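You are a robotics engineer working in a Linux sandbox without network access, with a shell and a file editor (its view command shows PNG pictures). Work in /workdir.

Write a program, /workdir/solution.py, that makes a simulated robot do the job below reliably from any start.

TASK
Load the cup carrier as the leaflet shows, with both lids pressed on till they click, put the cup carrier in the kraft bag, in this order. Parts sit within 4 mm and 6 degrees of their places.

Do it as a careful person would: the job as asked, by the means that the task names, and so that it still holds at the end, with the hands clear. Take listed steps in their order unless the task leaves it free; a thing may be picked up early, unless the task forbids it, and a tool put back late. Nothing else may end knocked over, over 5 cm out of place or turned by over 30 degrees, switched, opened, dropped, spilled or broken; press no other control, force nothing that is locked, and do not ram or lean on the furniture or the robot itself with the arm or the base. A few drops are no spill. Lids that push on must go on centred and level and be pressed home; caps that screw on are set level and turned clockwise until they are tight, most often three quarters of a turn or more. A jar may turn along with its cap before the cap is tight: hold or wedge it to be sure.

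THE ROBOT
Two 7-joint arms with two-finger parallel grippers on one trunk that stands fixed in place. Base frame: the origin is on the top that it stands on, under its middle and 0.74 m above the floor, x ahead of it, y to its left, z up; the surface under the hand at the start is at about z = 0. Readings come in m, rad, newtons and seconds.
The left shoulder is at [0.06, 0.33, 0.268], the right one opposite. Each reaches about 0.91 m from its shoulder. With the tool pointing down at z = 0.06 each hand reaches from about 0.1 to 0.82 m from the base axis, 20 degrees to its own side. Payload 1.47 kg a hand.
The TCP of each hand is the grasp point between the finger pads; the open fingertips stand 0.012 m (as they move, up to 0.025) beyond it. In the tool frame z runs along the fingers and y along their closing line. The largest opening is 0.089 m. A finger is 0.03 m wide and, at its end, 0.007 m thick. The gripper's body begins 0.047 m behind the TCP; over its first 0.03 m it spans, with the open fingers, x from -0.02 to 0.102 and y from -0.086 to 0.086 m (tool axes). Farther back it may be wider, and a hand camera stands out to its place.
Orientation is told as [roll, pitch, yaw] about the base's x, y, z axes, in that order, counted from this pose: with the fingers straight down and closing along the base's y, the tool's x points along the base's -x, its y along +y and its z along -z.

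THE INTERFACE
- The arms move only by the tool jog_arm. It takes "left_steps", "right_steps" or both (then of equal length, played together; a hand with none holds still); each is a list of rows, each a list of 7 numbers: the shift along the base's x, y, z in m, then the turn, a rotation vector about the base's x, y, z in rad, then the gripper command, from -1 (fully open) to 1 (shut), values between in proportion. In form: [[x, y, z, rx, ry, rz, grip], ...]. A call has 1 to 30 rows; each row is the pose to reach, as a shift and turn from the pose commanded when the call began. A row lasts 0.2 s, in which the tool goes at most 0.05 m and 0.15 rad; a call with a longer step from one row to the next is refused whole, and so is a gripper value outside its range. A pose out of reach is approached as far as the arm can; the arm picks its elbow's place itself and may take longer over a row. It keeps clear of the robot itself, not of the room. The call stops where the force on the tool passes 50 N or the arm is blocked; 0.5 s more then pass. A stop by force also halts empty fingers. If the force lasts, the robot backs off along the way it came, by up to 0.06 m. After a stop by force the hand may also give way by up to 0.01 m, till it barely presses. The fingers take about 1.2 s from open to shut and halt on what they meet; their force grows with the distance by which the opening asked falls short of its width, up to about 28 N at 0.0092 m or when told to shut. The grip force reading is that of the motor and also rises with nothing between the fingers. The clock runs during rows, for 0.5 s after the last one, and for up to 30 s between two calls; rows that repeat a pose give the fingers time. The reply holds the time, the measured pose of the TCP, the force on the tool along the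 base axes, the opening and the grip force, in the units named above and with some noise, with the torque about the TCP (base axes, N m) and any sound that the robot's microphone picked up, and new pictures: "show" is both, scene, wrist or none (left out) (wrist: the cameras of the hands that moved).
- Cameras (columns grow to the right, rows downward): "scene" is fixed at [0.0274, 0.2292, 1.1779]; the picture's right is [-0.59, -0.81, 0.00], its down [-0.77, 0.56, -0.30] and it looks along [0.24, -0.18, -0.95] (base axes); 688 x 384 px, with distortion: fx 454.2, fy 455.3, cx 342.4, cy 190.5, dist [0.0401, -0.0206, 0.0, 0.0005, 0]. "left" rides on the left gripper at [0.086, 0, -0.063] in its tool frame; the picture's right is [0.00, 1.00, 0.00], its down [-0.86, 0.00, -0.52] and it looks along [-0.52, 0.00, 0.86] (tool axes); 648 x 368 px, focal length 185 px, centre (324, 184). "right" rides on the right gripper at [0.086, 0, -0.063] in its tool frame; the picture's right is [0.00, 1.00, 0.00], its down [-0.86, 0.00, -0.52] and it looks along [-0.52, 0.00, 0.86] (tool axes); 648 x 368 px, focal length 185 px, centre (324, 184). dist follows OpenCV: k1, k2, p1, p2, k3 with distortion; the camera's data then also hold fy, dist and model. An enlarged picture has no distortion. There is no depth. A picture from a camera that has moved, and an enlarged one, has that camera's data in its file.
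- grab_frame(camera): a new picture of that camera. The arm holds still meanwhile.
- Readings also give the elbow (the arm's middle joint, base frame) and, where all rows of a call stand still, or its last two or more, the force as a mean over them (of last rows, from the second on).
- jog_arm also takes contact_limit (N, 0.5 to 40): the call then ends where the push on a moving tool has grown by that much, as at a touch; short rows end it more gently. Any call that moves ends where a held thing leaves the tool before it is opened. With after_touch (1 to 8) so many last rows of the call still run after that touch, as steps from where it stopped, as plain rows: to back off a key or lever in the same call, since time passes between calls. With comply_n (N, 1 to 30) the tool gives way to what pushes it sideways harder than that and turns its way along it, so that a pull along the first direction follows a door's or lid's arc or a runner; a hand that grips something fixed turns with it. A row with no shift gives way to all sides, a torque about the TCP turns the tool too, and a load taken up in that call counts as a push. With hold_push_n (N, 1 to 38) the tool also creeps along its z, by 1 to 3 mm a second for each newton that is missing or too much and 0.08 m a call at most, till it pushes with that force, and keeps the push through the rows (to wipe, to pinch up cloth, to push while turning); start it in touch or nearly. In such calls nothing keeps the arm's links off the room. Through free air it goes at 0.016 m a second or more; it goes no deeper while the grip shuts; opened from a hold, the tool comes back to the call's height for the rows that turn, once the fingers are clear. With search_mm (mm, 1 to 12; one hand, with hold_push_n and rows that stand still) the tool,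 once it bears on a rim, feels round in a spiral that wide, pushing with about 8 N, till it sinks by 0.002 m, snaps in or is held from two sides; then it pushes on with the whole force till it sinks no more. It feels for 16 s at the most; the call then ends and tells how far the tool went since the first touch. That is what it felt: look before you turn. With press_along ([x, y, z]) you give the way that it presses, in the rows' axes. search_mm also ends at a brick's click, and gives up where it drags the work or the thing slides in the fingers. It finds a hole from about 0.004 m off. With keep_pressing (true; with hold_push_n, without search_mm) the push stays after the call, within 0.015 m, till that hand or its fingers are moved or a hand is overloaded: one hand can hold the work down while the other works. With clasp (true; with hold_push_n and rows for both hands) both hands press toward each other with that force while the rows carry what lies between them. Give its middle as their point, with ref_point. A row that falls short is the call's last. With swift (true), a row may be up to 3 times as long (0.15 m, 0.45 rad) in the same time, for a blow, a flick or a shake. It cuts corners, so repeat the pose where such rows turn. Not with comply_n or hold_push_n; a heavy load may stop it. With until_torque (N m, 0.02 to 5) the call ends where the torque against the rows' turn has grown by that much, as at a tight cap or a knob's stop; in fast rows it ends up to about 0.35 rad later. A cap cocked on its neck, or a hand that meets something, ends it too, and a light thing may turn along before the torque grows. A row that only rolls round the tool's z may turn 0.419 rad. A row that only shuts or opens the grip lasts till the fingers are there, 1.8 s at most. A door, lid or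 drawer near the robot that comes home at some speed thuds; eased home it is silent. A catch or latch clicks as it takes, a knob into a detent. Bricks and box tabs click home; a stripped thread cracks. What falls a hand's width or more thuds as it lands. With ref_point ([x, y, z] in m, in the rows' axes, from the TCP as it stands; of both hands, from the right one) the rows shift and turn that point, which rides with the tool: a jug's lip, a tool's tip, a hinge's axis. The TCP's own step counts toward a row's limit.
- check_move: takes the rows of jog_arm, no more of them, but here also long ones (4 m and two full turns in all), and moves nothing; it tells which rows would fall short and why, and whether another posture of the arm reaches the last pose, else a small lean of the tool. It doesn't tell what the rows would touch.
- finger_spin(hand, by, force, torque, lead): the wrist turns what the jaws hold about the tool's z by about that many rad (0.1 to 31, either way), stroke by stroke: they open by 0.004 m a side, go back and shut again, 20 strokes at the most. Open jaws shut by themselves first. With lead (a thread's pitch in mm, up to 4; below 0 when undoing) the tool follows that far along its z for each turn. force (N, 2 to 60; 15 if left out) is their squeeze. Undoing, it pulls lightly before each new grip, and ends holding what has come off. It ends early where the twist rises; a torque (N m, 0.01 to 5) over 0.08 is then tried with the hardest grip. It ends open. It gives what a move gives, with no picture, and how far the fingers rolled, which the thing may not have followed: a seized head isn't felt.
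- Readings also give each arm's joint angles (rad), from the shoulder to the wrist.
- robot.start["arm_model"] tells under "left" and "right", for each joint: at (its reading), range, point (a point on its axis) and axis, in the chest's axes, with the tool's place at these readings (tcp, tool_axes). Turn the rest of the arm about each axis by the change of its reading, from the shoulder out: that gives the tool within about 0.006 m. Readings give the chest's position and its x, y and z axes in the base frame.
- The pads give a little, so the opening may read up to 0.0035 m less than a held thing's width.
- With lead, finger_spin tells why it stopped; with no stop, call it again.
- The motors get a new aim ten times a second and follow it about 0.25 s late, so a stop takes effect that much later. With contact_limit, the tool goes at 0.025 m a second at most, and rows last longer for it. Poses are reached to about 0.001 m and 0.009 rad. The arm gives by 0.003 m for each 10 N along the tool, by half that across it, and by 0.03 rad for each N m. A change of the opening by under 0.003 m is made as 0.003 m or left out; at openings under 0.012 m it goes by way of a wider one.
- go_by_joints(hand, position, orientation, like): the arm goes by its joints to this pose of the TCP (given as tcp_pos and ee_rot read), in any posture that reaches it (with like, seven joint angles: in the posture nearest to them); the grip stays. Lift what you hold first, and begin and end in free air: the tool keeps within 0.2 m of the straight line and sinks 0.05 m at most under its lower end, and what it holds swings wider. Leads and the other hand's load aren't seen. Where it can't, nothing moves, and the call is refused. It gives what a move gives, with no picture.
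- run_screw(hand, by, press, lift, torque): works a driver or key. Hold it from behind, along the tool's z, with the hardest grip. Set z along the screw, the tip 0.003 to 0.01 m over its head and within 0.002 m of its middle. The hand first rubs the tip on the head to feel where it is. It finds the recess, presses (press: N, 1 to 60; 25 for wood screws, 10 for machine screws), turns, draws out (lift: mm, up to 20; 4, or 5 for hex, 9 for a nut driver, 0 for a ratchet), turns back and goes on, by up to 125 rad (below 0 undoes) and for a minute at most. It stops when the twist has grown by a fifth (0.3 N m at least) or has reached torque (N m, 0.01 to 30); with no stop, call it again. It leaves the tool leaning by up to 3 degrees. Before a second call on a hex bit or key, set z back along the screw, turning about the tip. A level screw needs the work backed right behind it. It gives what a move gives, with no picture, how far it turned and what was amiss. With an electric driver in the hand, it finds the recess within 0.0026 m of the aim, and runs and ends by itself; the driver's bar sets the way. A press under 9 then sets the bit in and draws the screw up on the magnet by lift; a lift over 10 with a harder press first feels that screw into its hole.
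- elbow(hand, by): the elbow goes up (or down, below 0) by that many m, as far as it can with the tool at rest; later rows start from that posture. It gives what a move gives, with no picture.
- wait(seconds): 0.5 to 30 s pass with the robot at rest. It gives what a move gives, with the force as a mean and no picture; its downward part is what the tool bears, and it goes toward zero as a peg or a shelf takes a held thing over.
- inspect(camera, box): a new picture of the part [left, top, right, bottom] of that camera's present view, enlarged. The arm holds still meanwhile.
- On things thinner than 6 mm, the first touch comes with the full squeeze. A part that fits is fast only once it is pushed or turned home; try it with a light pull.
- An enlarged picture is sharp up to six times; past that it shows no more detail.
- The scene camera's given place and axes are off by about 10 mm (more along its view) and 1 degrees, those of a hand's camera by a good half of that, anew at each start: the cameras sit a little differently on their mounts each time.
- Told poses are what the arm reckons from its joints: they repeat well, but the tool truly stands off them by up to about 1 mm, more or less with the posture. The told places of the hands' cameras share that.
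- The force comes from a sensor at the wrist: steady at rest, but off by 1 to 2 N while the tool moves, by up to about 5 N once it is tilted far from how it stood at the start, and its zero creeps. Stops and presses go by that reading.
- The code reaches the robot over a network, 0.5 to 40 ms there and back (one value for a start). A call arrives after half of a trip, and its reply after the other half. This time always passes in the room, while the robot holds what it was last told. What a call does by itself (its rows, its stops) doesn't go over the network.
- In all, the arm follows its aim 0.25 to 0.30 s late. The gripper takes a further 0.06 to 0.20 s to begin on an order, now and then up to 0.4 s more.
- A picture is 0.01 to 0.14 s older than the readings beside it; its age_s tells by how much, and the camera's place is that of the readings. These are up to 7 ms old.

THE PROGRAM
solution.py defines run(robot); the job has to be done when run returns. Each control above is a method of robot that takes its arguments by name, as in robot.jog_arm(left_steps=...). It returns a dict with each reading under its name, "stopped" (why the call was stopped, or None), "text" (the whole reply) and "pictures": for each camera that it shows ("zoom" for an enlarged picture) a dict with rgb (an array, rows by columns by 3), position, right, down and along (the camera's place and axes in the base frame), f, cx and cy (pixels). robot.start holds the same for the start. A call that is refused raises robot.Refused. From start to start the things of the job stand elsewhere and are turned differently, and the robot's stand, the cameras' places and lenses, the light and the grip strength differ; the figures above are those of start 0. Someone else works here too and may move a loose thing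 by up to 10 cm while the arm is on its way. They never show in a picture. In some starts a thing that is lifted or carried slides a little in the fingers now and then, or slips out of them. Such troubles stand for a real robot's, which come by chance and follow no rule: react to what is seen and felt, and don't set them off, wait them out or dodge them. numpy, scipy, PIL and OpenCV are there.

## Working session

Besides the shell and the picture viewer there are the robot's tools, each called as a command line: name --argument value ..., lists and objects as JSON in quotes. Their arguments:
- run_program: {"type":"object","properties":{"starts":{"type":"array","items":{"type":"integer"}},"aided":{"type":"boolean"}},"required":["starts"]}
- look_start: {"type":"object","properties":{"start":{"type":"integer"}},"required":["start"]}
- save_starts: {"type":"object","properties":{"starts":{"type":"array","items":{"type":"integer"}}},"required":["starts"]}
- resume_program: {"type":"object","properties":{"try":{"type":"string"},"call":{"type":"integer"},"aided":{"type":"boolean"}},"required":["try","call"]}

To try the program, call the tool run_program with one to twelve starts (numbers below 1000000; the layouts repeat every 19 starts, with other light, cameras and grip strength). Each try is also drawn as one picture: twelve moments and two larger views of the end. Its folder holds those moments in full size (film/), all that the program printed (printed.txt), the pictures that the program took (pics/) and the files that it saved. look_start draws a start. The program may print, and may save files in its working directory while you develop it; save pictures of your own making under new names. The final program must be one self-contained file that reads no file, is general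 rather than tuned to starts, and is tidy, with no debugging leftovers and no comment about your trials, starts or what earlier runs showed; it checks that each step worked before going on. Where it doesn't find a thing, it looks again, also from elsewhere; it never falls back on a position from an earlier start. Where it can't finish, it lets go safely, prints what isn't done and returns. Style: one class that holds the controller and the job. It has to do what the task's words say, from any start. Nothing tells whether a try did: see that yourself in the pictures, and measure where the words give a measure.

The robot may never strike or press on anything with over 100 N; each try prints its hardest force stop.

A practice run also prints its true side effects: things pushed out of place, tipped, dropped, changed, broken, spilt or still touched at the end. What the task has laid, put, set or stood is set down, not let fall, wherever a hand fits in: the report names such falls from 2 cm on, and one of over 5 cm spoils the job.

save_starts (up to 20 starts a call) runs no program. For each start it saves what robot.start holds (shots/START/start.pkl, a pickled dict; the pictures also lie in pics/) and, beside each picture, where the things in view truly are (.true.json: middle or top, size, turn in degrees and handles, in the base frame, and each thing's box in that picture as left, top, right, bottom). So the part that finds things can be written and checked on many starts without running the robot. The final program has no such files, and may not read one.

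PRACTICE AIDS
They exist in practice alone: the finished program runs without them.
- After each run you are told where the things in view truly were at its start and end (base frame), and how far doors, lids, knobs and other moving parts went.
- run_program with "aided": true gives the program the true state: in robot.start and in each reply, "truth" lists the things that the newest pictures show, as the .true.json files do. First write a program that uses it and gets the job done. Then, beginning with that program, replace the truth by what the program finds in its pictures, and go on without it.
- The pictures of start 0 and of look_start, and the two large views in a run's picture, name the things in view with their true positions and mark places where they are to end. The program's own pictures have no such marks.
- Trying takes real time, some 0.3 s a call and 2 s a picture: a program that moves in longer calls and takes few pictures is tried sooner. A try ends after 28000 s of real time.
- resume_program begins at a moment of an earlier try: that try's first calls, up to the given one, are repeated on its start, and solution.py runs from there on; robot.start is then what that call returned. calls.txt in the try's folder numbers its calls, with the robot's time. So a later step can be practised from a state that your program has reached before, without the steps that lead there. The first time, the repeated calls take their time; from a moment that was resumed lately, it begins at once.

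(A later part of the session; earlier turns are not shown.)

```bash
cd /workdir && cat src/00_head.py src/10_things.py
```

```text
"""Load the cup carrier as the leaflet shows, then put it in the kraft bag.

The hand cameras are calibrated on the scene, every thing is found by its edges, and each part is
measured again before it is gripped, in the fingers and over its place. One arm works at a time
while the other is parked behind the table. Lengths are in m, angles in rad, poses are 4 x 4
matrices, and the frame of a thing has its origin under the middle of its foot.
"""
import heapq
import warnings
from collections import Counter
from contextlib import contextmanager, suppress
from itertools import combinations, islice, product
from types import SimpleNamespace

import cv2
import numpy as np
from scipy.ndimage import gaussian_filter1d, maximum_filter
from scipy.optimize import least_squares
from scipy.spatial import Delaunay
from scipy.spatial.distance import cdist
from scipy.spatial.transform import Rotation

warnings.filterwarnings("ignore", "Gimbal lock")

X, Y, Z = np.eye(3)
DOWN = np.diag([-1.0, 1.0, -1.0, 1.0])
SIDE = {"left": 1, "right": -1}
OTHER = {"left": "right", "right": "left"}
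OPEN = 0.089
RELEASE = 0.011
GIVE = 0.0006
TIGHT, ROOMY = 0.1, 0.17


# ---------------------------------------------------------------------------------- geometry

def pose(shift=(0, 0, 0), turn=(0, 0, 0)):
    """The pose made of a shift and a rotation vector."""
    matrix = np.eye(4)
    matrix[:3, :3] = Rotation.from_rotvec(np.array(turn, float)).as_matrix()
    matrix[:3, 3] = shift
    return matrix


def moved(frame, points):
    return points @ frame[:3, :3].T + frame[:3, 3]


def turn_between(start, end):
    """The rotation vector, in base axes, that takes one pose's axes to another's."""
    return Rotation.from_matrix(end[..., :3, :3] @ np.swapaxes(start[..., :3, :3], -1, -2)).as_rotvec()


def lean(frame):
    return np.arccos(np.clip(frame[..., 2, 2], -1, 1))


def about(point, turn):
    """The turn about a point, as a pose."""
    return pose(point, turn) @ pose(-np.array(point))


def steadied(frame, pivot, slight=0.15):
    """A frame with a slight lean taken out by a turn about one of its own points."""
    if lean(frame) > slight:
        return frame
    return pose(moved(frame, pivot), Z * np.arctan2(frame[1, 0] - frame[0, 1], frame[0, 0] + frame[1, 1])) @ pose(-pivot)


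def unit(vectors):
    return vectors / np.maximum(np.linalg.norm(vectors, axis=-1, keepdims=True), 1e-12)


def eased(count):
    """Shares of a way, from 0 to 1 in so many steps, that begin and end slowly."""
    return (1 - np.cos(np.linspace(0, np.pi, count + 1))) / 2


def block(x, y, z, corner=0.0):
    """A solid spanning these ranges, its upright edges rounded: (pose, half sizes, corner radius)."""
    spans = np.array([x, y, z], float)
    return pose(spans.mean(1)), np.abs(spans[:, 1] - spans[:, 0]) / 2, corner


def post(radius, low, high, x=0.0):
    return block((x - radius, x + radius), (-radius, radius), (low, high), radius)


def placed(frame, solids):
    return [(frame @ at, half, corner) for at, half, corner in solids]


def distance(points, solids):
    """Signed distance from points to the nearest of the solids."""
    nearest = np.full(points.shape[:-1], 1.0)
    for at, half, corner in solids:
        x, y, z = np.moveaxis(np.abs((points - at[:3, 3]) @ at[:3, :3]) - half + [corner, corner, 0], -1, 0)
        side = np.hypot(np.maximum(x, 0), np.maximum(y, 0)) + np.minimum(np.maximum(x, y), 0) - corner
        gap = np.hypot(np.maximum(side, 0), np.maximum(z, 0)) + np.minimum(np.maximum(side, z), 0)
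        nearest = np.minimum(nearest, gap)
    return nearest


def hidden(points, eye, solids, grown):
    """Which points the solids, grown by so much, hide from the eye."""
    result = np.zeros(len(points), bool)
    for at, half, corner in solids:
        start, half = (eye - at[:3, 3]) @ at[:3, :3], np.maximum(half + grown, 3e-4)
        ray = (points - eye) @ at[:3, :3] + 1e-12
        cuts = np.sort([(half - start) / ray, (-half - start) / ray], 0)
        enter, leave = np.maximum(cuts[0].max(1), 0), np.minimum(cuts[1].min(1), 1)
        if corner and abs(corner + grown - half[0]) < 1e-6:
            nearest = np.clip(-ray[:, :2] @ start[:2] / (ray[:, :2] ** 2).sum(1), enter, leave)
            leave[np.hypot(*(start + nearest[:, None] * ray)[:, :2].T) > half[0]] = -1
        result |= enter < leave
    return result


def skin(solids, spacing):
    """Points spread over the surfaces of solids."""
    clouds = []
    for at, half, corner in solids:
        grid = np.stack(np.meshgrid(*[np.linspace(-h, h, int(2 * h / spacing) + 2) for h in half]), -1).reshape(-1, 3)
        grid = grid[(np.abs(grid) > half - 1e-9).any(1)]
        core = np.clip(grid[:, :2], corner - half[:2], half[:2] - corner)
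        out = grid[:, :2] - core
        grid[:, :2] = core + unit(out) * np.minimum(np.linalg.norm(out, axis=1, keepdims=True), corner)
        clouds.append(moved(at, grid))
    return np.vstack(clouds)


def beads(start, end, radius):
    """Spheres (x, y, z, radius) that fill a capsule."""
    count = int(np.linalg.norm(np.subtract(end, start)) / (0.8 * radius)) + 2
    return np.c_[np.linspace(start, end, count), np.full(count, radius)]


# ---------------------------------------------------------------------------------- the robot's shape

# Capsules of the left arm with all joints at zero, from its shoulder: (joints before it, from, to, radius).
LINKS = (
    (0, (0, 0, -0.25), (0, 0, -0.11), 0.052),
    (0, (0, 0, -0.21), (0, 0, -0.2), 0.069),
    (0, (-0.05, 0, -0.245), (-0.09, 0, -0.245), 0.025),
    (1, (0, 0, -0.11), (0, 0, 0), 0.049),
    (2, (0, -0.066, 0), (0, -0.066, 0.1), 0.05),
    (2, (0, -0.03, 0.1), (0, 0, 0.11), 0.048),
    (2, (0, 0, 0.14), (0, 0, 0.2), 0.047),
    (3, (0, 0, 0.23), (0.0525, -0.025, 0.293), 0.047),
    (4, (0.0525, 0.02, 0.293), (0.0525, 0.068, 0.293), 0.046),
    (4, (0.03, 0.068, 0.32), (-0.025, 0.06, 0.38), 0.044),
    (4, (-0.025, 0, 0.38), (-0.025, 0, 0.47), 0.041),
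    (5, (-0.025, 0.02, 0.5), (-0.025, 0.065, 0.56), 0.036),
    (5, (-0.025, 0.065, 0.59), (-0.025, 0.06, 0.635), 0.04),
    (6, (-0.025, 0, 0.635), (-0.101, 0, 0.64), 0.044),
    (6, (-0.101, 0, 0.67), (-0.101, 0, 0.72), 0.04),
)
MAST = np.vstack([beads((0, 0, 0.1), (-0.19, 0, 0.77), 0.027), beads((-0.13, 0, 0.09), (0.005, 0, 0.09), 0.037),
                  beads((-0.01, 0, 0.02), (-0.01, 0, 0.04), 0.047), beads((-0.13, -0.04, 0.8), (-0.13, 0.04, 0.8), 0.07)])
HAND_BODY = [block((-0.026, 0.035), (-0.053, 0.053), (-0.083, -0.047), 0.012),
             block((-0.038, 0.038), (-0.053, 0.053), (-0.175, -0.083), 0.025),
             block((-0.058, -0.03), (-0.016, 0.016), (-0.125, -0.08)), post(0.039, -0.25, -0.175)]
HAND_CAMERA = [block((0.072, 0.112), (-0.017, 0.017), (-0.102, -0.06)),
               block((0.035, 0.08), (-0.008, 0.008), (-0.13, -0.088))]
HAND_SKIN = skin(HAND_BODY + HAND_CAMERA, 0.012)


def fingertip(opening):
    """How far the fingertips stand beyond the TCP."""
    return np.sqrt(0.0547 ** 2 - (opening / 2 - 0.0095) ** 2) - 0.03


def fingers(opening):
    tip, pad = fingertip(opening), opening / 2
    steps = ((0.016, 0.007, tip, tip - 0.008), (0.016, 0.0145, tip - 0.008, tip - 0.046),
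             (0.014, 0.028, tip - 0.046, tip - 0.058), (0.014, 0.052 - 0.09 * opening, tip - 0.058, -0.085))
    return [block((-wide, wide), (side * pad, side * (pad + thick)), (front, back))
            for side in (1, -1) for wide, thick, front, back in steps]


def hand_beads(opening):
    """A coarse cover of the hand by spheres, in the tool frame."""
    tip, pad = fingertip(opening), opening / 2
    parts = [beads((-0.04, 0, -0.1), (0.093, 0, -0.082), 0.024)]
    for side in (1, -1):
        parts += [beads((0.004, side * 0.02, -0.075), (0, side * 0.014, -0.14), 0.037),
                  beads((0, side * (pad + 0.004), tip - 0.014), (0, side * (pad + 0.006), tip - 0.045), 0.016),
                  beads((0, side * (pad + 0.018), tip - 0.06), (0, side * (pad + 0.03), -0.065), 0.017)]
    return np.vstack(parts)

# ---------------------------------------------------------------------------------- the things

BOARD = pose((0, -0.0965, 0.0095), X * 1.005)
SOLIDS = {
    "vial": [post(0.011, 0, 0.07)],
    "napkin": [block((-0.025, 0.025), (-0.007, 0.007), (0, 0.09))],
    "cup": [post(0.024, 0, 0.04), post(0.027, 0.04, 0.085), post(0.03, 0.085, 0.115)],
    "lid": [post(0.0325, 0, 0.008), post(0.026, 0.008, 0.02)],
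    "straw": [post(0.005, 0, 0.15)],
    "stand": [block((-0.095, 0.095), (-0.0275, 0.0275), (0, 0.04))],
    "carrier": [block((-0.097, 0.097), (-0.057, 0.057), (0, 0.05)), block((-0.003, 0.003), (-0.049, 0.021), (0.05, 0.177))],
    "bag": [block((side * 0.088, side * 0.095), (-0.137, 0.137), (0, 0.16)) for side in (1, -1)]
           + [block((-0.095, 0.095), (side * 0.128, side * 0.137), (0, 0.16)) for side in (1, -1)],
    "leaflet": placed(BOARD, [block((-0.21, 0.21), (0, 0.297), (-0.16, 0))]),
}
BAG_HANDLES = block((-0.095, 0.19), (-0.065, 0.065), (0.15, 0.27))
# The near handle leans over the opening, where a finger could hook it. Eased upright, it is stiff from above.
LEANING_HANDLE, UPRIGHT_HANDLE = (block((-0.095, tip), (-0.05, 0.05), (0.16, 0.29)) for tip in (0.005, -0.05))
WALL = block((-2, 2), (0.08, 1), (-1, 2))
# Until the wall has been seen, the arms stay inside the nearest places where it could stand.
UNSEEN = [solid for side in (1, 0, -1) for solid in placed(pose((0.06, 0.33 * side, 0), Z * side * np.pi / 4),
                                                           [block((0.31 if side else 0.62, 1), (-2, 2), (-1, 2))])]
TABLE = block((-2, 2), (-2, 2), (-1, 0))
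SKINS = {kind: skin(solids, 0.02) for kind, solids in SOLIDS.items()}
BEADS = {"vial": beads(Z * 0.008, Z * 0.06, 0.013), "straw": beads(Z * 0.006, Z * 0.145, 0.008),
         "cup": beads(Z * 0.02, Z * 0.09, 0.032), "lid": beads(Z * 0.01, Z * 0.011, 0.033),
         "napkin": np.vstack([beads((x, 0, 0.01), (x, 0, 0.08), 0.016) for x in (-0.014, 0.014)]),
         "carrier": np.vstack([beads((-0.075, y, z), (0.075, y, z), 0.027) for y in (-0.034, 0.034) for z in (0.025, 0.075, 0.125)])}
ROUND = np.array([pose(turn=Z * yaw) for yaw in np.radians(np.arange(0, 360, 15))])
SPINS = {"napkin": ROUND[::12], "carrier": ROUND[:1]}
# The lengths of the things that look the same from both ends.
REVERSIBLE = {"napkin": 0.09, "straw": 0.15}


def holds(point, depth, width, spread, cost, turns=ROUND[:1], tilts=(0, 0.15, 0.3, 0.45, 0.6)):
    """Upright and leaning ways to pinch a thing at a point, the fingers ending so far below it."""
    ways = []
    for turn, tilt in product(turns, np.union1d(tilts, np.negative(tilts))):
        aside = np.clip(0.02 * tilt, -0.008, 0.008)
        bite = (depth - (0.016 - abs(aside)) * np.sin(abs(tilt))) / np.cos(tilt)
        tool = pose(point) @ turn @ pose(turn=Y * tilt) @ DOWN @ pose((aside, 0, bite - fingertip(width)))
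        ways.append(SimpleNamespace(tool=tool, point=np.array(point), width=width, spread=spread, cost=cost * abs(tilt)))
    return sorted(ways, key=lambda way: way.cost)


def side_holds(kind, heights, depth, width, spread, turn=ROUND[0], edge=0.0):
    """Ways to pinch a thing that lies on its side, on its axis or so far above it."""
    turns = turn @ pose(turn=Y * np.pi / 2) @ ROUND[::12]
    ways = [way for height in heights for way in holds((edge, 0, height), depth, width, spread, 0.2, turns, (0, 0.25, 0.5, 0.7, 0.9))
            if distance(moved(way.tool, HAND_SKIN), SOLIDS[kind]).min() > 0.004]
    return sorted(ways, key=lambda way: way.cost)


HOLDS = {
    "vial": holds((0, 0, 0.061), 0.009, 0.022, 0.042, 0.5),
    "napkin": holds((0, 0, 0.083), 0.007, 0.05, 0.064, 0.9, ROUND[6:7], (0, 0.3, 0.6, 0.72, 0.84))
              + holds((0, 0, 0.079), 0.009, 0.014, 0.034, 0.9),
    "cup": holds((0, 0, 0.107), 0.011, 0.059, 0.082, 1),
    "lid": holds((0, 0, 0.015), 0.0052, 0.052, 0.074, 1.3),
    "straw": holds((0, 0, 0.139), 0.009, 0.01, 0.044, 0.7),
    "carrier": holds((0, -0.014, 0.163), 0.016, 0.006, 0.022, 1, ROUND[6::12]),
}
SIDE_HOLDS = {
    "vial": side_holds("vial", (0.055, 0.035), 0.009, 0.022, 0.038) + side_holds("vial", (0.062, 0.01), 0.004, 0.022, 0.029),
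    "napkin": side_holds("napkin", (0.07, 0.045), 0.0058, 0.05, 0.06, ROUND[6]) + side_holds("napkin", (0.08,), 0.001, 0.05, 0.057, ROUND[6])
              + side_holds("napkin", (0.075, 0.05), 0.007, 0.014, 0.024, edge=0.019),
    "lid": holds((0, 0, 0.004), 0.008, 0.065, 0.085, 1, [pose(turn=X * np.pi)]) + HOLDS["lid"],
    "cup": [way for height, width in ((0.075, 0.055), (0.098, 0.058), (0.045, 0.051))
            for way in side_holds("cup", (height,), 0.007, width, width + 0.013)],
    "straw": side_holds("straw", (0.125, 0.1, 0.07), 0.004, 0.01, 0.022) + side_holds("straw", (0.14,), 0.004, 0.01, 0.018),
}
PUSHES = holds((0, 0, 0.012), 0.009, 0, 0, 1, tilts=(0, 0.25, 0.55, 0.85))


def headroom(kind, frame):
    """How far a thing has to rise from this frame to pass over all others."""
    return (0.22 if kind == "lid" else 0.19) - moved(frame, SKINS[kind])[:, 2].min()


# The leaflet: the order of the parts and their seats in the carrier, the red cup's first.
ORDER = ("vial", "napkin", "cup", "lid", "straw", "carrier")
SEATS = {"vial": [(0.049, 0.036, 0.012), (-0.049, 0.036, 0.012)], "napkin": [(0, 0.036, 0.012)],
         "cup": [(-0.0515, -0.0175, 0.012), (0.0515, -0.0175, 0.012)], "straw": [(0.08, 0.036, 0.012), (-0.08, 0.036, 0.012)]}
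APPROACH = {"vial": 0.046, "napkin": 0.046, "cup": 0.05, "lid": 0.03, "straw": 0.046, "carrier": 0.17}
PLATE = 0.05
# The point of a straw about which it tips in its hole.
SOCKET = Z * 0.025
CAGE = 0.014
NUDGES = np.vstack([Z * 0, 0.0016 * ROUND[[0, 12, 4, 16, 8, 20], :3, 0]])
# The carrier comes down between the bag's handles and eases the near one aside, its straws turned away from it.
BAG_SEAT = pose((0.012, 0, 0.001), -Z * np.pi / 2)
BAG_ENTRY = np.array([(0.063, 0, 0.29), (0.063, 0, 0.235), (-0.012, 0, 0.265), (0, 0, 0.17), (0, 0, 0.08), (0, 0, 0)])
# Where a lid that has landed upside down passes from hand to hand, and a posture near that of either arm there.
MEETING, LEVEL = (0.25, -0.02, 0.5), (0.5, -1.1, -0.1, 2.7, 1.6, 1.2, 0.3)
STOCK = [("napkin", (0.05, 0, 0.005)), ("straw", (-0.025, 0, 0.005)), ("straw", (-0.075, 0, 0.005))]
COUNTS = {"leaflet": 1, "bag": 1, "carrier": 1, "stand": 1, "cup": 2, "lid": 2, "vial": 2}
SPOTS = {"right": [(0.3, -0.28), (0.26, -0.06), (0.3, -0.5), (0.42, -0.1), (0.1, -0.58)],
         "left": [(0.26, 0.06), (0.3, 0.28), (0.25, 0.52), (0.08, 0.58), (0.42, 0.2)]}
```

```bash
cd /workdir && cat src/70_job.py
```

```text
    # ------------------------------------------------------------------------------ handling

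    def rise(self):
        """Take the working hand straight up to where it can travel."""
        tool = self.tool(self.working)
        up = max(self.hover - tool[2, 3], headroom(self.held.kind, tool @ np.linalg.inv(self.way.tool)) if self.held else 0)
        if up > 0.002:
            self.glide(self.working, pose(Z * up) @ tool, 0.02 if self.held else 0.03)

    def check_grip(self):
        """Let the held thing, if any, follow the hand, or raise Missing if the fingers have lost it."""
        thing = self.held
        if not thing:
            return
        thing.frame = self.tool(self.working) @ np.linalg.inv(self.way.tool)
        if self.reply[self.working + "_grip_width"] < self.way.gripped - 0.004:
            self.held, origin = None, self.way.origin
            near = np.linalg.norm(origin.frame[:2, 3] - thing.frame[:2, 3]) < 0.05
            thing.base, thing.place = (origin.base, origin.place) if near else (None, pose(thing.frame[:3, 3] * [1, 1, 0]))
            raise Missing(thing)

    def measure_grasp(self, view):
        """See how the held thing sits in the fingers now; it may have slid and turned between them."""
        self.check_grip()
        thing, before = self.held, self.held.frame
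        views, pinch, axes = [self.close_up(view, moved(before, SKINS[thing.kind]), 20)], moved(before, self.way.point), view.tool[:3, :3]
        starts = [(3 * slide + 0.15 * abs(turn) + 0.08 * bool(slide or turn), pose(-Z * slide) @ about(pinch, axes[:, 1] * turn) @ before)
                  for slide, turn in product((0, 0.004, 0.008, 0.012), (0, -0.06, 0.06, -0.14, 0.14, -0.25, 0.25))]
        if self.fit(thing, views, 0.003, GRIPPED, axes) > 0.7 or self.fit_from(thing, starts, views, 0.003, GRIPPED, axes) > 0.22:
            self.way.tool = np.linalg.inv(thing.frame) @ view.tool
        self.check_grip()

    def approach(self, hand, way, station):
        """Bring a hand, opened for a hold, above a station; tells whether it got there."""
        self.use(hand)
        self.grip(hand, way.spread)
        self.hover = self.tool_at(hand, station.above)[0, 2, 3]
        return self.travel(hand, station.above)

    def pinch(self, thing, way):
        """Go the last stretch to a thing and shut the fingers on it; tells whether they hold it."""
        hand = self.working
        if not self.reach(hand, steadied(thing.frame, way.point) @ way.tool):
            return False
        gripped = self.grip(hand, max(way.width - 0.011, 0))
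        if abs(gripped - way.width) > 0.0045:
            self.grip(hand, way.spread)
            return False
        grasp = np.linalg.inv(self.tool(hand)) @ thing.frame
        point = moved(grasp, way.point)
        grasp = pose(-Y * point[1]) @ about(point, np.cross(grasp[:3, :3] @ way.tool[:3, 1], Y)) @ grasp
        self.way = SimpleNamespace(tool=np.linalg.inv(grasp), point=way.point, width=way.width, cost=0, gripped=gripped,
                                   origin=Thing(thing.kind, thing.place, thing.base))
        self.held, thing.base = thing, None
        return True

    def take(self, plan):
        """Pick a thing up as planned; tells whether it is in hand."""
        thing, hand, way = plan.thing, plan.hand, plan.way
        if thing.kind != "carrier":
            thing.frame = thing.frame @ np.linalg.inv(steadied(thing.frame, way.point)) @ plan.pick.tool @ np.linalg.inv(way.tool)
        if not self.approach(hand, way, plan.pick):
            return False
        self.watch(thing)
        if not self.glide(hand, pose(Z * 0.04) @ steadied(thing.frame, way.point) @ way.tool, 0.02):
            return False
        self.watch(thing)
        if not self.pinch(thing, way):
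            return False
        if thing.kind == "carrier":
            # Its weight is taken up slowly, or it would swing and tip the straws.
            self.glide(hand, pose(Z * 0.006) @ self.tool(hand), 0.001)
        self.rise()
        return True

    def hand_over(self):
        """Pass the held lid, which was upside down, to the other hand in free air; the hand that ends empty is parked."""
        lid, way, giver, taker = self.held, HOLDS["lid"][0], self.working, OTHER[self.working]
        quarter = ROUND[6 * SIDE[giver]]

        def level_with(hand, tool):
            postures, good = self.solve(hand, tool, [LEVEL])
            return good[0] and self.travel(hand, postures[0])

        if not level_with(giver, pose(MEETING, X * SIDE[giver] * np.pi / 2) @ quarter @ self.way.tool):
            return
        self.measure_grasp(self.look())
        self.held, self.working, lid.frame = None, taker, lid.frame @ quarter
        self.grip(taker, way.spread)
        near = level_with(taker, lid.frame @ pose(Z * 0.12) @ way.tool) and self.glide(taker, lid.frame @ pose(Z * 0.04) @ way.tool, 0.02)
        seen = near and self.fit(lid, [self.close_up(self.look(), moved(lid.frame, SKINS["lid"]))], 0.005, PROPPED) > SURE
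        empty = giver if seen and self.pinch(lid, way) else taker
        self.held = None
        self.grip(empty, OPEN)
        self.glide(empty, self.tool(empty) @ pose(-Z * 0.1), 0.02)
        self.use(OTHER[empty])
        self.held = lid
        self.check_grip()

    def felt(self):
        """The force and the torque on the working hand at rest."""
        self.call("wait", seconds=0.5)
        return np.array([self.reply[self.working + name] for name in ("_contact_force", "_ft_torque")])

    def lower(self, tool):
        """Let the held thing down until it bears on something; tells whether that is at this tool pose, or a slide's length above.

        A slide in the fingers feels like a touch, so a touch higher up has to come twice.
        """
        for _ in range(2):
            self.reach(self.working, pose(-Z * 0.0025) @ tool)
            if self.tool(self.working)[2, 3] - tool[2, 3] < 0.012:
                return True
        return False

    def insert(self, tool):
        """Lower the held thing into its hole, trying a little to each side where it meets the rim; tells whether it went in."""
        for aside in NUDGES:
            self.glide(self.working, pose(aside + Z * APPROACH[self.held.kind]) @ tool, 0.01)
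            if self.lower(pose(aside) @ tool):
                return True
            if abs(self.held.frame[2, 3] - PLATE) > 0.006:
                break
        return False

    def press_on(self, tool):
        """Ease the held lid over the rim that it meets at this tool pose and press it; tells whether it clicked.

        A lid that is centred sinks freely for a few mm. Else the torque tells on which side it has caught.
        """
        hand, rim, self.clicked = self.working, tool[2, 3], False
        for _ in range(8):
            self.reach(hand, pose(Z * 0.003) @ tool)
            if self.reply["stopped"]:
                return self.clicked
            self.glide(hand, pose(Z * 0.003) @ tool, 0.01)
            free = self.felt()
            self.glide(hand, pose(-Z * 0.0045) @ tool, 0.0015)
            force, torque = self.felt() - free
            reached = self.tool(hand)[:3, 3]
            if reached[2] < rim - 0.0019 or self.clicked:
                break
            caught = reached + np.cross(force, torque) / max(force @ force, 1) - self.held.frame[:3, 3]
            rim, tool[:2, 3] = max(rim, reached[2]), reached[:2] + 0.001 * unit(caught[:2])
            self.jog(hand, [(0, 0, 0.007, 0, 0, 0)])
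        else:
            return False
        for force in (22, 28, 34):
            if not self.clicked and self.tool(hand)[2, 3] > rim - 0.012:
                self.jog(hand, np.zeros((6, 6)), hold_push_n=force, press_along=[0, 0, -1])
        self.jog(hand, [(0, 0, GIVE * (self.felt() - free)[0, 2], 0, 0, 0)])
        return self.clicked

    def put(self, plan):
        """Set the held thing into its seat as planned and let go; tells whether it went in."""
        thing, hand, base = plan.thing, plan.hand, plan.seat.base
        seat = Thing(thing.kind, plan.seat.place, base)
        seat.frame = plan.place.tool @ np.linalg.inv(plan.way.tool)
        if not self.travel(hand, plan.place.above):
            return False
        self.hover = self.tool(hand)[2, 3]
        for shift in [] if seat.entry is None else seat.entry[1:3]:
            if not self.glide(hand, pose(shift) @ plan.place.tool, 0.01):
                return False
        over, points = pose(Z * (APPROACH[thing.kind] if base else 0.03)), SKINS[thing.kind]
        for _ in range(4):
            self.measure_grasp(self.watch(base) if base else self.look())
            tool = seat.frame @ self.way.tool
            if np.linalg.norm(turn_between(plan.place.tool, tool)) > 0.1 or not self.glide(hand, over @ tool, 0.02):
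                return False
            if np.abs(moved(thing.frame, points) - moved(over @ seat.frame, points)).max() < 0.003:
                break
        pressed = thing.kind == "lid" and bool(base)
        if not (self.press_on if pressed else self.insert if seat.socketed else self.lower)(tool):
            return False
        self.check_grip()
        self.grip(hand, self.way.width + RELEASE)
        self.held, thing.base, thing.place = None, base, seat.place @ pose(-Z * 0.005 * pressed)
        self.rise()
        self.watch(thing)
        return True

    def straighten(self, straw):
        """Look closely at a straw in its hole; tells whether it stands upright.

        If not, the fingers close loosely round it along its lean, so that it settles back on its foot.
        """
        seat = min(self.seats(straw), key=lambda seat: np.linalg.norm(seat.place[:3, 3] - straw.place[:3, 3]))
        leaning, straw.place = straw.place, seat.place
        plan = self.best_pick(straw, ROUND[np.abs(ROUND[:, :2, 1] @ leaning[:2, 2]) > 0.95 * lean(leaning) - 0.002])
        straw.place, upright = leaning, False
        if plan and self.approach(plan.hand, plan.way, plan.pick):
            hand, tool = plan.hand, plan.pick.tool
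            seen = self.locate(straw, [self.close_up(self.look(), moved(seat.frame, SKINS["straw"]), 30)], 0.004) > SURE + 0.1
            upright = seen and lean(straw.frame) < 0.04
            aligned = seen and not upright and abs(unit(straw.frame[:2, 2]) @ tool[:2, 1]) > 0.8
            if aligned and self.glide(hand, pose(Z * 0.04) @ tool, 0.02) and self.reach(hand, tool):
                self.grip(hand, CAGE)
                self.grip(hand, plan.way.spread)
        self.rise()
        return upright

    def straighten_straws(self):
        """Tells whether both straws were seen upright, at once or after some pinches."""
        return all([any(self.straighten(straw) for _ in range(9)) for straw in self.all("straw")])

    def push(self, thing):
        """Push a thing that no hand can grip to where it has more room, and raise Missing; return if there is no way."""
        plan = not thing.base and self.plan_push(thing)
        if plan:
            hand, tool = plan.hand, plan.station.tool
            self.failures.append((hand, tool))
            if self.approach(hand, plan.way, plan.station) and self.glide(hand, pose(Z * 0.08) @ tool, 0.02):
                self.watch(thing)
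                if self.reach(hand, tool):
                    self.glide(hand, pose(plan.stroke) @ tool, 0.005, contact_limit=12)
                    self.glide(hand, pose(-0.01 * unit(plan.stroke)) @ self.tool(hand), 0.005)
                    thing.frame = pose(plan.shift) @ thing.frame
            raise Missing(thing)

    def let_go(self):
        """Stand whatever is held on a free spot, or else let it straight down, and draw the hand back."""
        with suppress(Missing):
            plan = self.held and self.plan_shift(self.held, self.grips(self.held))
            if plan:
                self.put(plan)
        with suppress(Missing):
            if self.held:
                self.lower(pose(-Z * moved(self.held.frame, SKINS[self.held.kind])[:, 2].min()) @ self.tool(self.working))
                self.grip(self.working, self.way.width + RELEASE)
                self.held = None
        self.rise()

    # ------------------------------------------------------------------------------ the job

    def seats(self, thing):
        """The free places where a thing may end."""
        if thing.kind == "carrier":
            return [Thing(thing.kind, BAG_SEAT, self.all("bag")[0])]
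        if thing.kind == "lid":
            seats = [Thing(thing.kind, pose(Z * 0.115), cup) for cup in self.all("cup")]
        else:
            seats = [Thing(thing.kind, pose(seat), self.all("carrier")[0]) for seat in SEATS[thing.kind]]
        if thing.kind == "cup":
            return [seats[thing.colour == "green"]]
        return [seat for seat in seats if not any(other is not thing and other.base is seat.base and
                                                  np.linalg.norm(other.place[:2, 3] - seat.place[:2, 3]) < 0.01 for other in self.things)]

    def seated(self, thing):
        """Whether a thing is in its place. A lid is given a cup for its base only once it has clicked."""
        middle = Z * SKINS[thing.kind][:, 2].max() / 2
        leeway = 0.025 if thing.kind == "carrier" else 0.01
        return any(thing.base is seat.base and lean(thing.place) < 0.15
                   and np.linalg.norm(moved(thing.place, middle) - moved(seat.place, middle)) < leeway for seat in self.seats(thing))

    def undone(self):
        parts = [thing for kind in ORDER for thing in sorted(self.all(kind), key=lambda thing: thing.colour != "red")]
        return [part for part in parts if not self.seated(part)]

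    def advance(self, part):
        """Do the next move toward seating a part."""
        thing = self.held or part
        overturned = thing.kind == "lid" and (self.way.tool[2, 2] > 0 if self.held else thing.frame[2, 2] < 0)
        plan = (self.held or self.best_pick(thing)) if overturned else self.next_move(part)
        if not plan:
            if not self.held:
                self.push(part)
            raise Unfinished(f"no hand can bring a {part.kind} to its place")
        if not (self.held or self.take(plan)):
            self.give_up(plan.hand, plan.pick, plan.thing)
        if overturned:
            self.hand_over()
        elif not self.put(plan):
            self.give_up(plan.hand, plan.place, plan.seat.base)

    def give_up(self, hand, station, target):
        """Note a station that failed and raise Missing; every other time its target is to be looked for again."""
        self.failures.append((hand, station.tool))
        raise Missing(target) if target and len(self.failures) % 2 == 0 else Missing()

    def recover(self, part, missing):
        """Draw back and look for the things that were not where they had been."""
        while True:
            try:
                self.rise()
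                if not missing:
                    return
                thing = missing.pop(0)
                before = thing.frame
                if not self.find_again(thing) and not thing.base and (thing is part or thing.kind in ("carrier", "bag")):
                    raise Unfinished(f"a {thing.kind} is nowhere to be seen")
                if np.linalg.norm(thing.frame[:3, 3] - before[:3, 3]) < 0.01:
                    self.vouched.append(thing)
            except Missing as more:
                missing += more.args

    def pack(self):
        self.survey()
        while self.undone():
            part = self.undone()[0]
            if not self.tries[part]:
                self.vouched, self.failures = [], []
                if part.kind == "carrier" and not self.held:
                    self.straighten_straws()
            self.tries[part] += 1
            if self.tries[part] > 14:
                raise Unfinished(f"a {part.kind} does not go into its place")
            try:
                self.advance(part)
            except Missing as missing:
                self.recover(part, list(missing.args))
            except self.robot.Refused:
                self.recover(part, [])
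        if not self.straighten_straws():
            print("A straw was not seen to stand upright in its hole.")

    def work(self):
        try:
            self.pack()
        except (Unfinished, self.robot.Refused) as reason:
            self.let_go()
            left = [part.kind for part in self.undone()] if self.ground else ORDER
            print(f"Stopped, since {reason}. Not in place: {', '.join(left)}.")
        self.park(self.working)


def run(robot):
    Packer(robot).work()
```

```bash
cd /workdir && cat src/50_see.py src/15_class.py
```

```text
    # ------------------------------------------------------------------------------ cameras

    def camera(self, view):
        mount = self.mounts[view.hand]
        return view.told @ pose(mount[:3], mount[3:])

    def project(self, view, points):
        """Pixels and depths of points."""
        camera = self.camera(view)
        local = (points - camera[:3, 3]) @ camera[:3, :3]
        return view.focal * local[..., :2] / np.maximum(local[..., 2:], 1e-3) + view.centre, local[..., 2]

    def calibrate(self, hand, views):
        """Find how a camera truly sits on its hand: the rays to a feature in two pictures have to meet."""
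        sift, matcher, pairs = cv2.SIFT_create(500, contrastThreshold=0.015, enable_precise_upscale=True), cv2.BFMatcher(), []
        for view in views:
            if view.features is None:
                grey = (255 * (cv2.cvtColor(view.rgb, cv2.COLOR_RGB2GRAY) / 255) ** 0.6).astype(np.uint8)
                keys, codes = sift.detectAndCompute(grey, None)
                view.features = np.array([(*(key.pt - view.centre) / view.focal, 1) for key in keys]), codes
        for (i, one), (j, two) in combinations(enumerate(view.features for view in views), 2):
            if min(len(one[0]), len(two[0])) > 2:
                pairs += [(i, j, *one[0][best.queryIdx], *two[0][best.trainIdx])
                          for best, second in matcher.knnMatch(one[1], two[1], k=2) if best.distance < 0.72 * second.distance]
        pairs, told = np.array(pairs).reshape(-1, 8), np.array([view.told for view in views])
        pairs = pairs[np.abs(pairs[:, 2:4] - pairs[:, 5:7]).max(1) > 0.02]

        def misses(mount):
            one, two = (told @ pose(mount[:3], mount[3:]))[pairs[:, :2].T.astype(int)]
            rays = [np.einsum("nij,nj->ni", camera[:, :3, :3], ray) for camera, ray in ((one, pairs[:, 2:5]), (two, pairs[:, 5:]))]
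            base, normal = two[:, :3, 3] - one[:, :3, 3], np.cross(*rays)
            lines = [np.einsum("nij,ni->nj", camera[:, :3, :2], np.cross(base, ray)) for camera, ray in zip((two, one), rays)]
            depth = (np.cross(base, rays[1]) * normal).sum(1) / (normal ** 2).sum(1)
            return views[0].focal * (base * normal).sum(1) / np.linalg.norm(np.hstack(lines), axis=1), one[:, 2, 3] + depth * rays[0][:, 2]

        mount = np.zeros(6)
        miss, height = misses(mount)
        pairs = pairs[(np.abs(miss) < 20) & (height > -0.9) & (height < 0.28)]
        for scale in (5, 2, 1, 0.5):
            mount = least_squares(lambda mount: np.r_[misses(mount)[0], 40 * mount], mount, loss="cauchy", f_scale=scale, x_scale=0.01).x
        self.mounts[hand] = mount
        return np.count_nonzero(np.abs(misses(mount)[0]) < 1)

    # ------------------------------------------------------------------------------ measuring

    def edges_in(self, view, kind, frame, others):
        """The edges that a view can show of a thing in this frame, past the other solids."""
        eye = self.camera(view)[:3, 3]
        local = moved(np.linalg.inv(frame), eye)
        edges, own = facing_edges(kind, local), SOLIDS[kind] if local[2] > 0 else []
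        if kind == "napkin" and self.holds(kind):
            squeezed = self.way.tool[:3, 1]
            edges["point"] -= np.outer(edges["point"] @ squeezed, squeezed) * (1 - self.way.gripped / (self.way.width + 0.001))
        pixels, depth = self.project(view, moved(frame, edges["point"]))
        edges = edges[(depth > 0.03) & (depth < 0.6) & (np.abs(pixels - view.size / 2) < view.size / 2 - 4).all(1)]
        for solids, grown in ((placed(frame, own), -0.0052), (others + view.jaws, 0.001)):
            if len(edges):
                edges = edges[~hidden(moved(frame, edges["point"]), eye, solids, grown)]
        rays, centres = moved(frame, edges["point"]) - eye, view.body[:, :3] - eye
        nearest = np.clip(centres @ rays.T / (rays ** 2).sum(1), 0, 1)[..., None] * rays
        return edges[(np.linalg.norm(nearest - centres[:, None], axis=2) > view.body[:, 3:]).all(0)]

    def match(self, view, edges, reach):
        """For each edge point, the nearest step in the picture across it.

        Gives how far off it is in pixels, its contrast from 0 to 1, and the pixels per m by which a
        shift of the point, along each base axis, moves it that way.
        """
        pixels, depth = self.project(view, edges["point"])
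        axes = self.camera(view)[:3, :3]
        effect = (view.focal * axes.T[:2] - (pixels - view.centre)[:, :, None] * axes.T[2]) / depth[:, None, None]
        across = unit(np.einsum("nij,nj->ni", effect, edges["tangent"]))[:, ::-1] * [1, -1]
        across *= np.sign(np.einsum("ni,nij,nj->n", across, effect, edges["rise"]))[:, None]
        span = max(reach * view.focal / depth.mean(), 1.5)
        step = max(span / 10, 0.6)
        offsets = step * np.arange(-int(span / step) - 5, int(span / step) + 6)
        grid = (pixels[:, None] + offsets[:, None] * across[:, None]).astype(np.float32)
        along = across[:, None, ::-1].astype(np.float32) * np.float32([1, -1])
        colours = np.mean([cv2.remap(view.rgb, grid + aside * along, None, cv2.INTER_LINEAR, borderMode=cv2.BORDER_REPLICATE)
                           for aside in (-1, 0, 1)], 0)
        slope = gaussian_filter1d(np.einsum("nkc,nc->nk", colours, edges["tone"]), 1.3, order=1) * 5 / (colours.mean((1, 2))[:, None] + 15)
        slope = np.maximum(slope, -slope * edges["flip"][:, None])
        before, middle, after = slope[:, :-2], slope[:, 1:-1], slope[:, 2:]
        merit = np.tanh(2 * middle) * (middle >= before) * (middle > after) * np.exp(-0.7 * (offsets[1:-1] / span) ** 2)
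        best = np.arange(len(edges)), merit.argmax(1)
        shift = 0.5 * (after - before)[best] / np.maximum((2 * middle - before - after)[best], 1e-9)
        found = merit[best] > 0
        return (offsets[1:-1][best[1]] + step * shift) * found, np.tanh(2 * middle[best]) * found, np.einsum("ni,nij->nj", across, effect)

    @staticmethod
    def settle(effects, misses, weights, scale, leeway, offset):
        """The change that best removes the misses, outliers aside, within a leeway about an earlier value."""
        change, scale = np.zeros(len(leeway)), np.maximum(scale, 0.35)
        for ease in (3, 2, 1.4, 1, 1):
            trust = weights / (1 + ((misses - effects @ change) / (ease * scale)) ** 2) ** 2 / scale ** 2
            change = np.linalg.solve(effects.T * trust @ effects + np.diag(leeway ** -2.0), effects.T * trust @ misses - offset / leeway ** 2)
        return change

    def sightings(self, thing, views):
        """The views that show a thing, each with the edges that it shows."""
        others = [solid for other in self.things if other is not thing for solid in placed(other.frame, SOLIDS[other.kind])]
        return [(view, edges) for view in views for edges in [self.edges_in(view, thing.kind, thing.frame, others)] if len(edges) > 4]

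    def shown(self, thing, views):
        """The share of a thing's edges that the best of the views shows."""
        return max((len(edges) for _, edges in self.sightings(thing, views)), default=0) / len(EDGES[thing.kind])

    def evidence(self, frame, sightings, reach):
        """The points, misses, contrasts and effects of all edges seen of a thing in this frame."""
        parts = [(edges["point"], *self.match(view, edges, reach)) for view, own in sightings for edges in [turned(frame, own)]]
        return [np.concatenate(column) for column in zip(*parts)]

    def fit(self, thing, views, reach, leeway=STANDING, axes=np.eye(3)):
        """Move a thing to where the views show it, from at most reach away; gives how well they agree, 0 to 1.

        The leeway tells how freely it may shift along and turn about each of the axes.
        """
        frame, total, sightings = thing.frame, np.zeros(6), self.sightings(thing, views)
        if sum(len(edges) for _, edges in sightings) < 12:
            return 0.0
        for reach in np.geomspace(reach, 0.0015, 3 + int(reach > 0.005) + int(reach > 0.015)):
            points, misses, contrasts, effects = self.evidence(frame, sightings, reach)
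            pivot, density = points.mean(0), np.linalg.norm(effects, axis=1)
            effects = np.c_[effects @ axes, np.cross(points - pivot, effects) @ axes]
            change = self.settle(effects, misses, contrasts, 0.25 * reach * density, leeway, total)
            frame, total = pose(pivot + axes @ change[:3], axes @ change[3:]) @ pose(-pivot) @ frame, total + change
        thing.frame = frame
        return float(np.mean(contrasts * (np.abs(misses - effects @ change) < np.maximum(0.0012 * density, 0.8))))

    def fit_from(self, thing, starts, views, *settings):
        """Fit a thing from each of several (handicap, frame) and keep the best, not merely the most hidden; gives its score."""
        fits, plenty = [], 0.3 if thing.socketed else 1
        for handicap, thing.frame in starts:
            fits.append((min(self.shown(thing, views), plenty) ** 0.5, self.fit(thing, views, *settings) - handicap, thing.frame))
        _, score, thing.frame = max(fits, key=lambda fit: fit[0] * fit[1])
        return score

    def locate(self, thing, views, reach, leeway=STANDING):
        """Fit a thing near its last frame; a straw may have tipped in its hole since."""
        starts = [(0, thing.frame)]
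        if thing.kind == "straw" and thing.base:
            upright = steadied(thing.frame, SOCKET)
            starts += [(0.02, upright)] + [(0.04, upright @ about(SOCKET, tip * spin[:3, 0])) for tip in (0.05, 0.09) for spin in ROUND[::2]]
        return self.fit_from(thing, starts, views, reach, SEATED if thing.socketed else leeway)

    def refine_mount(self, hand, views):
        """Correct a camera's mount by the edges of the known things."""
        effects, misses, contrasts = [], [], []
        for thing in self.things:
            for view, edges in self.sightings(thing, [view for view in views if view.hand == hand and thing.kind not in ("bag", "leaflet")]):
                points, miss, contrast, effect = self.evidence(thing.frame, [(view, edges)], 0.003)
                camera = self.camera(view)
                effects += list(-np.c_[effect @ camera[:3, :3], np.cross(points - camera[:3, 3], effect) @ camera[:3, :3]])
                misses, contrasts = misses + list(miss), contrasts + list(contrast)
        if effects:
            self.mounts[hand] += self.settle(np.array(effects), np.array(misses), np.array(contrasts), 0.6, np.repeat([0.0003, 0.0006], 3), 0)

    # ------------------------------------------------------------------------------ searching

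    def slopes(self, views, corner, cells, cell, height, tone):
        """How a tone changes along x and y on a level grid, as a mean over the views."""
        sums, x, y = np.zeros((3, *cells), np.float32), *(corner[k] + cell * np.arange(cells[k], dtype=np.float32) for k in (0, 1))
        for view in views:
            camera = self.camera(view)
            lens = np.array([[view.focal, 0, view.centre[0]], [0, view.focal, view.centre[1]], Z])
            mapping = lens @ camera[:3, :3].T @ np.c_[cell * Y, cell * X, np.r_[corner, height] - camera[:3, 3]]
            above_fingers = view.rgb[:max(int(view.centre[1] + 0.316 * view.focal), 1)]
            plane = cv2.warpPerspective(cv2.cvtColor(above_fingers, cv2.COLOR_RGB2RGBA), mapping, tuple(cells[::-1]),
                                        flags=cv2.INTER_LINEAR | cv2.WARP_INVERSE_MAP).astype(np.float32)
            mixed = cv2.GaussianBlur(cv2.transform(plane, np.array([[*tone, 0], [1 / 3, 1 / 3, 1 / 3, 0], [0, 0, 0, 1 / 255]])), (5, 5), 0.9)
            mixed, level, inside = cv2.split(mixed)
            slope = np.array([cv2.Sobel(mixed, -1, *order) for order in ((0, 1), (1, 0))]) / (level + 15)
            rise = np.float32(camera[2, 3] - height)
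            span = np.sqrt((x[:, None] - np.float32(camera[0, 3])) ** 2 + (y - np.float32(camera[1, 3])) ** 2 + rise ** 2)
            ahead = np.add.outer(mapping[2, 1] * np.arange(cells[0]), mapping[2, 0] * np.arange(cells[1])) > 0.03 - mapping[2, 2]
            weight = (cv2.erode(inside, None) > 0.999) * ahead * rise / span * np.minimum(0.35 / span, 1) ** 2
            sums[:2] += slope * (weight / np.sqrt(1 + (slope ** 2).sum(0)))
            sums[2] += weight
        return sums[:2] / (sums[2] + 0.4)

    def candidates(self, kind, views, low, high, rests):
        """Where between two corners the views look most like such a thing in each of the rests: (likeness, frame)."""
        shapes = [turned(rest, facing_edges(kind, moved(np.linalg.inv(rest), Z * 0.4)) if lean(rest) else np.concatenate(CURVES[kind][0]))
                  for rest in rests]
        size = max(np.linalg.norm(shape["point"][:, :2], axis=1).max() for shape in shapes)
        cell = 0.002 if size < 0.09 else 0.003 if size < 0.13 else 0.006
        border, cells, fields, found = int(size / cell) + 2, ((np.array(high) - low) / cell).astype(int), {}, []
        for rest, edges in zip(rests, shapes):
            step = 0.005 if lean(rest) else 0.001
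            levels = [(round(point[2] / step) * step, tuple(tone)) for point, tone in zip(edges["point"], edges["tone"])]
            for level in set(levels) - set(fields):
                fields[level] = self.slopes(views, np.subtract(low, border * cell), cells + 2 * border, cell, *level)
            best, yaws = np.zeros((2, *cells), np.float32)
            turns = 360 if lean(rest) or kind in ("carrier", "leaflet") else 180 if kind in ("stand", "bag", "napkin") else 1
            for yaw in np.radians(np.arange(0, turns, 4)):
                score, shape = np.zeros(cells, np.float32), turned(pose(turn=Z * yaw), edges)
                for (i, j), rise, level in zip(np.rint(shape["point"][:, :2] / cell).astype(int) + border, unit(shape["rise"][:, :2]), levels):
                    for slope, share in zip(fields[level], rise):
                        cv2.scaleAdd(slope[i:i + cells[0], j:j + cells[1]], share / len(edges), score, score)
                yaws[score > best] = yaw
                best = np.maximum(best, score)
            peaks = np.argwhere((best == maximum_filter(best, int(max(size * (not lean(rest)), 0.02) / cell))) & (best > 0.02))
            found += [(best[tuple(peak)], pose((*(low + cell * peak), 0), Z * yaws[tuple(peak)]) @ rest)
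                      for peak in sorted(peaks, key=lambda peak: -best[tuple(peak)])[:6]]
        return found
class Thing:
    """Something on the table, or seated in another thing, its base."""

    def __init__(self, kind, place, base=None, colour=None):
        self.kind, self.place, self.base, self.colour = kind, place, base, colour

    @property
    def frame(self):
        return self.base.frame @ self.place if self.base else self.place

    @frame.setter
    def frame(self, frame):
        self.place = np.linalg.inv(self.base.frame) @ frame if self.base else frame

    @property
    def socketed(self):
        """Whether it sits in a hole or on a rim, where it can lean a little."""
        return bool(self.base) and self.kind != "carrier"

    @property
    def entry(self):
        """The shifts, in base axes, by which it has to come into its place; None where that is straight down."""
        return BAG_ENTRY @ self.base.frame[:3, :3].T if self.base and self.base.kind == "bag" else None

    @contextmanager
    def imagined(self, frame):
        """Take it to be in another frame for the time being."""
        before = self.base, self.place
        self.base, self.place = None, frame
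        yield
        self.base, self.place = before

    def rests_on(self, other):
        """Whether it is the other thing or goes along with it."""
        return self is other or bool(self.base and self.base.rests_on(other))


class View:
    """A picture from a hand's camera, with the tool, the fingers and the spheres round the robot as they stood."""

    def __init__(self, hand, picture, tool, jaws, body):
        self.hand, self.tool, self.jaws, self.body = hand, tool, jaws, body
        axes = np.transpose([picture[name] for name in ("right", "down", "along")])
        self.told = pose(picture["position"], Rotation.from_matrix(axes).as_rotvec())
        self.focal, self.centre = picture["f"], np.array([picture["cx"], picture["cy"]]) - 0.5
        self.rgb = picture["rgb"]
        self.size = np.array(self.rgb.shape[1::-1])
        self.features = None


class Missing(Exception):
    """The things given are not seen where they were."""


class Unfinished(Exception):
    """The job cannot go on."""


class Packer:
    """Drives the two arms and does the job with them."""

    def __init__(self, robot):
        self.robot, self.reply = robot, robot.start
        self.arms = {hand: self.build_arm(hand) for hand in SIDE}
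        for hand, arm in self.arms.items():
            arm.stops = np.array([self.folded(hand, bearing, *spot) for bearing in np.arange(-1.6, 2.9, 0.4)
                                  for spot in ((0.15, 0.58), (0.3, 0.45), (0.48, 0.45))])
            arm.other = self.folded(OTHER[hand], 2.8, 0.35, 0.5)
        self.working = "left"
        self.opening = dict.fromkeys(SIDE, OPEN)
        self.mounts = {hand: np.zeros(6) for hand in SIDE}
        self.things = []
        self.held = self.way = None
        self.hover = 0.3
        self.ground = None
        self.clicked = False
        self.vouched, self.failures, self.tries = [], [], Counter()
        self.chance = np.random.default_rng(0)

    # ------------------------------------------------------------------------------ readings

    def call(self, control, **arguments):
        self.reply = getattr(self.robot, control)(**arguments)
        self.clicked |= "snap" in self.reply["text"]

    def all(self, kind):
        return [thing for thing in self.things if thing.kind == kind]

    def holds(self, kind):
        return bool(self.held) and self.held.kind == kind

    def joints(self, hand):
        return np.array(self.reply[hand + "_joint angles"])

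    def tool(self, hand):
        turn = Rotation.from_euler("xyz", self.reply[hand + "_ee_rot"]).as_rotvec()
        return pose(self.reply[hand + "_tcp_pos"], turn) @ DOWN
```

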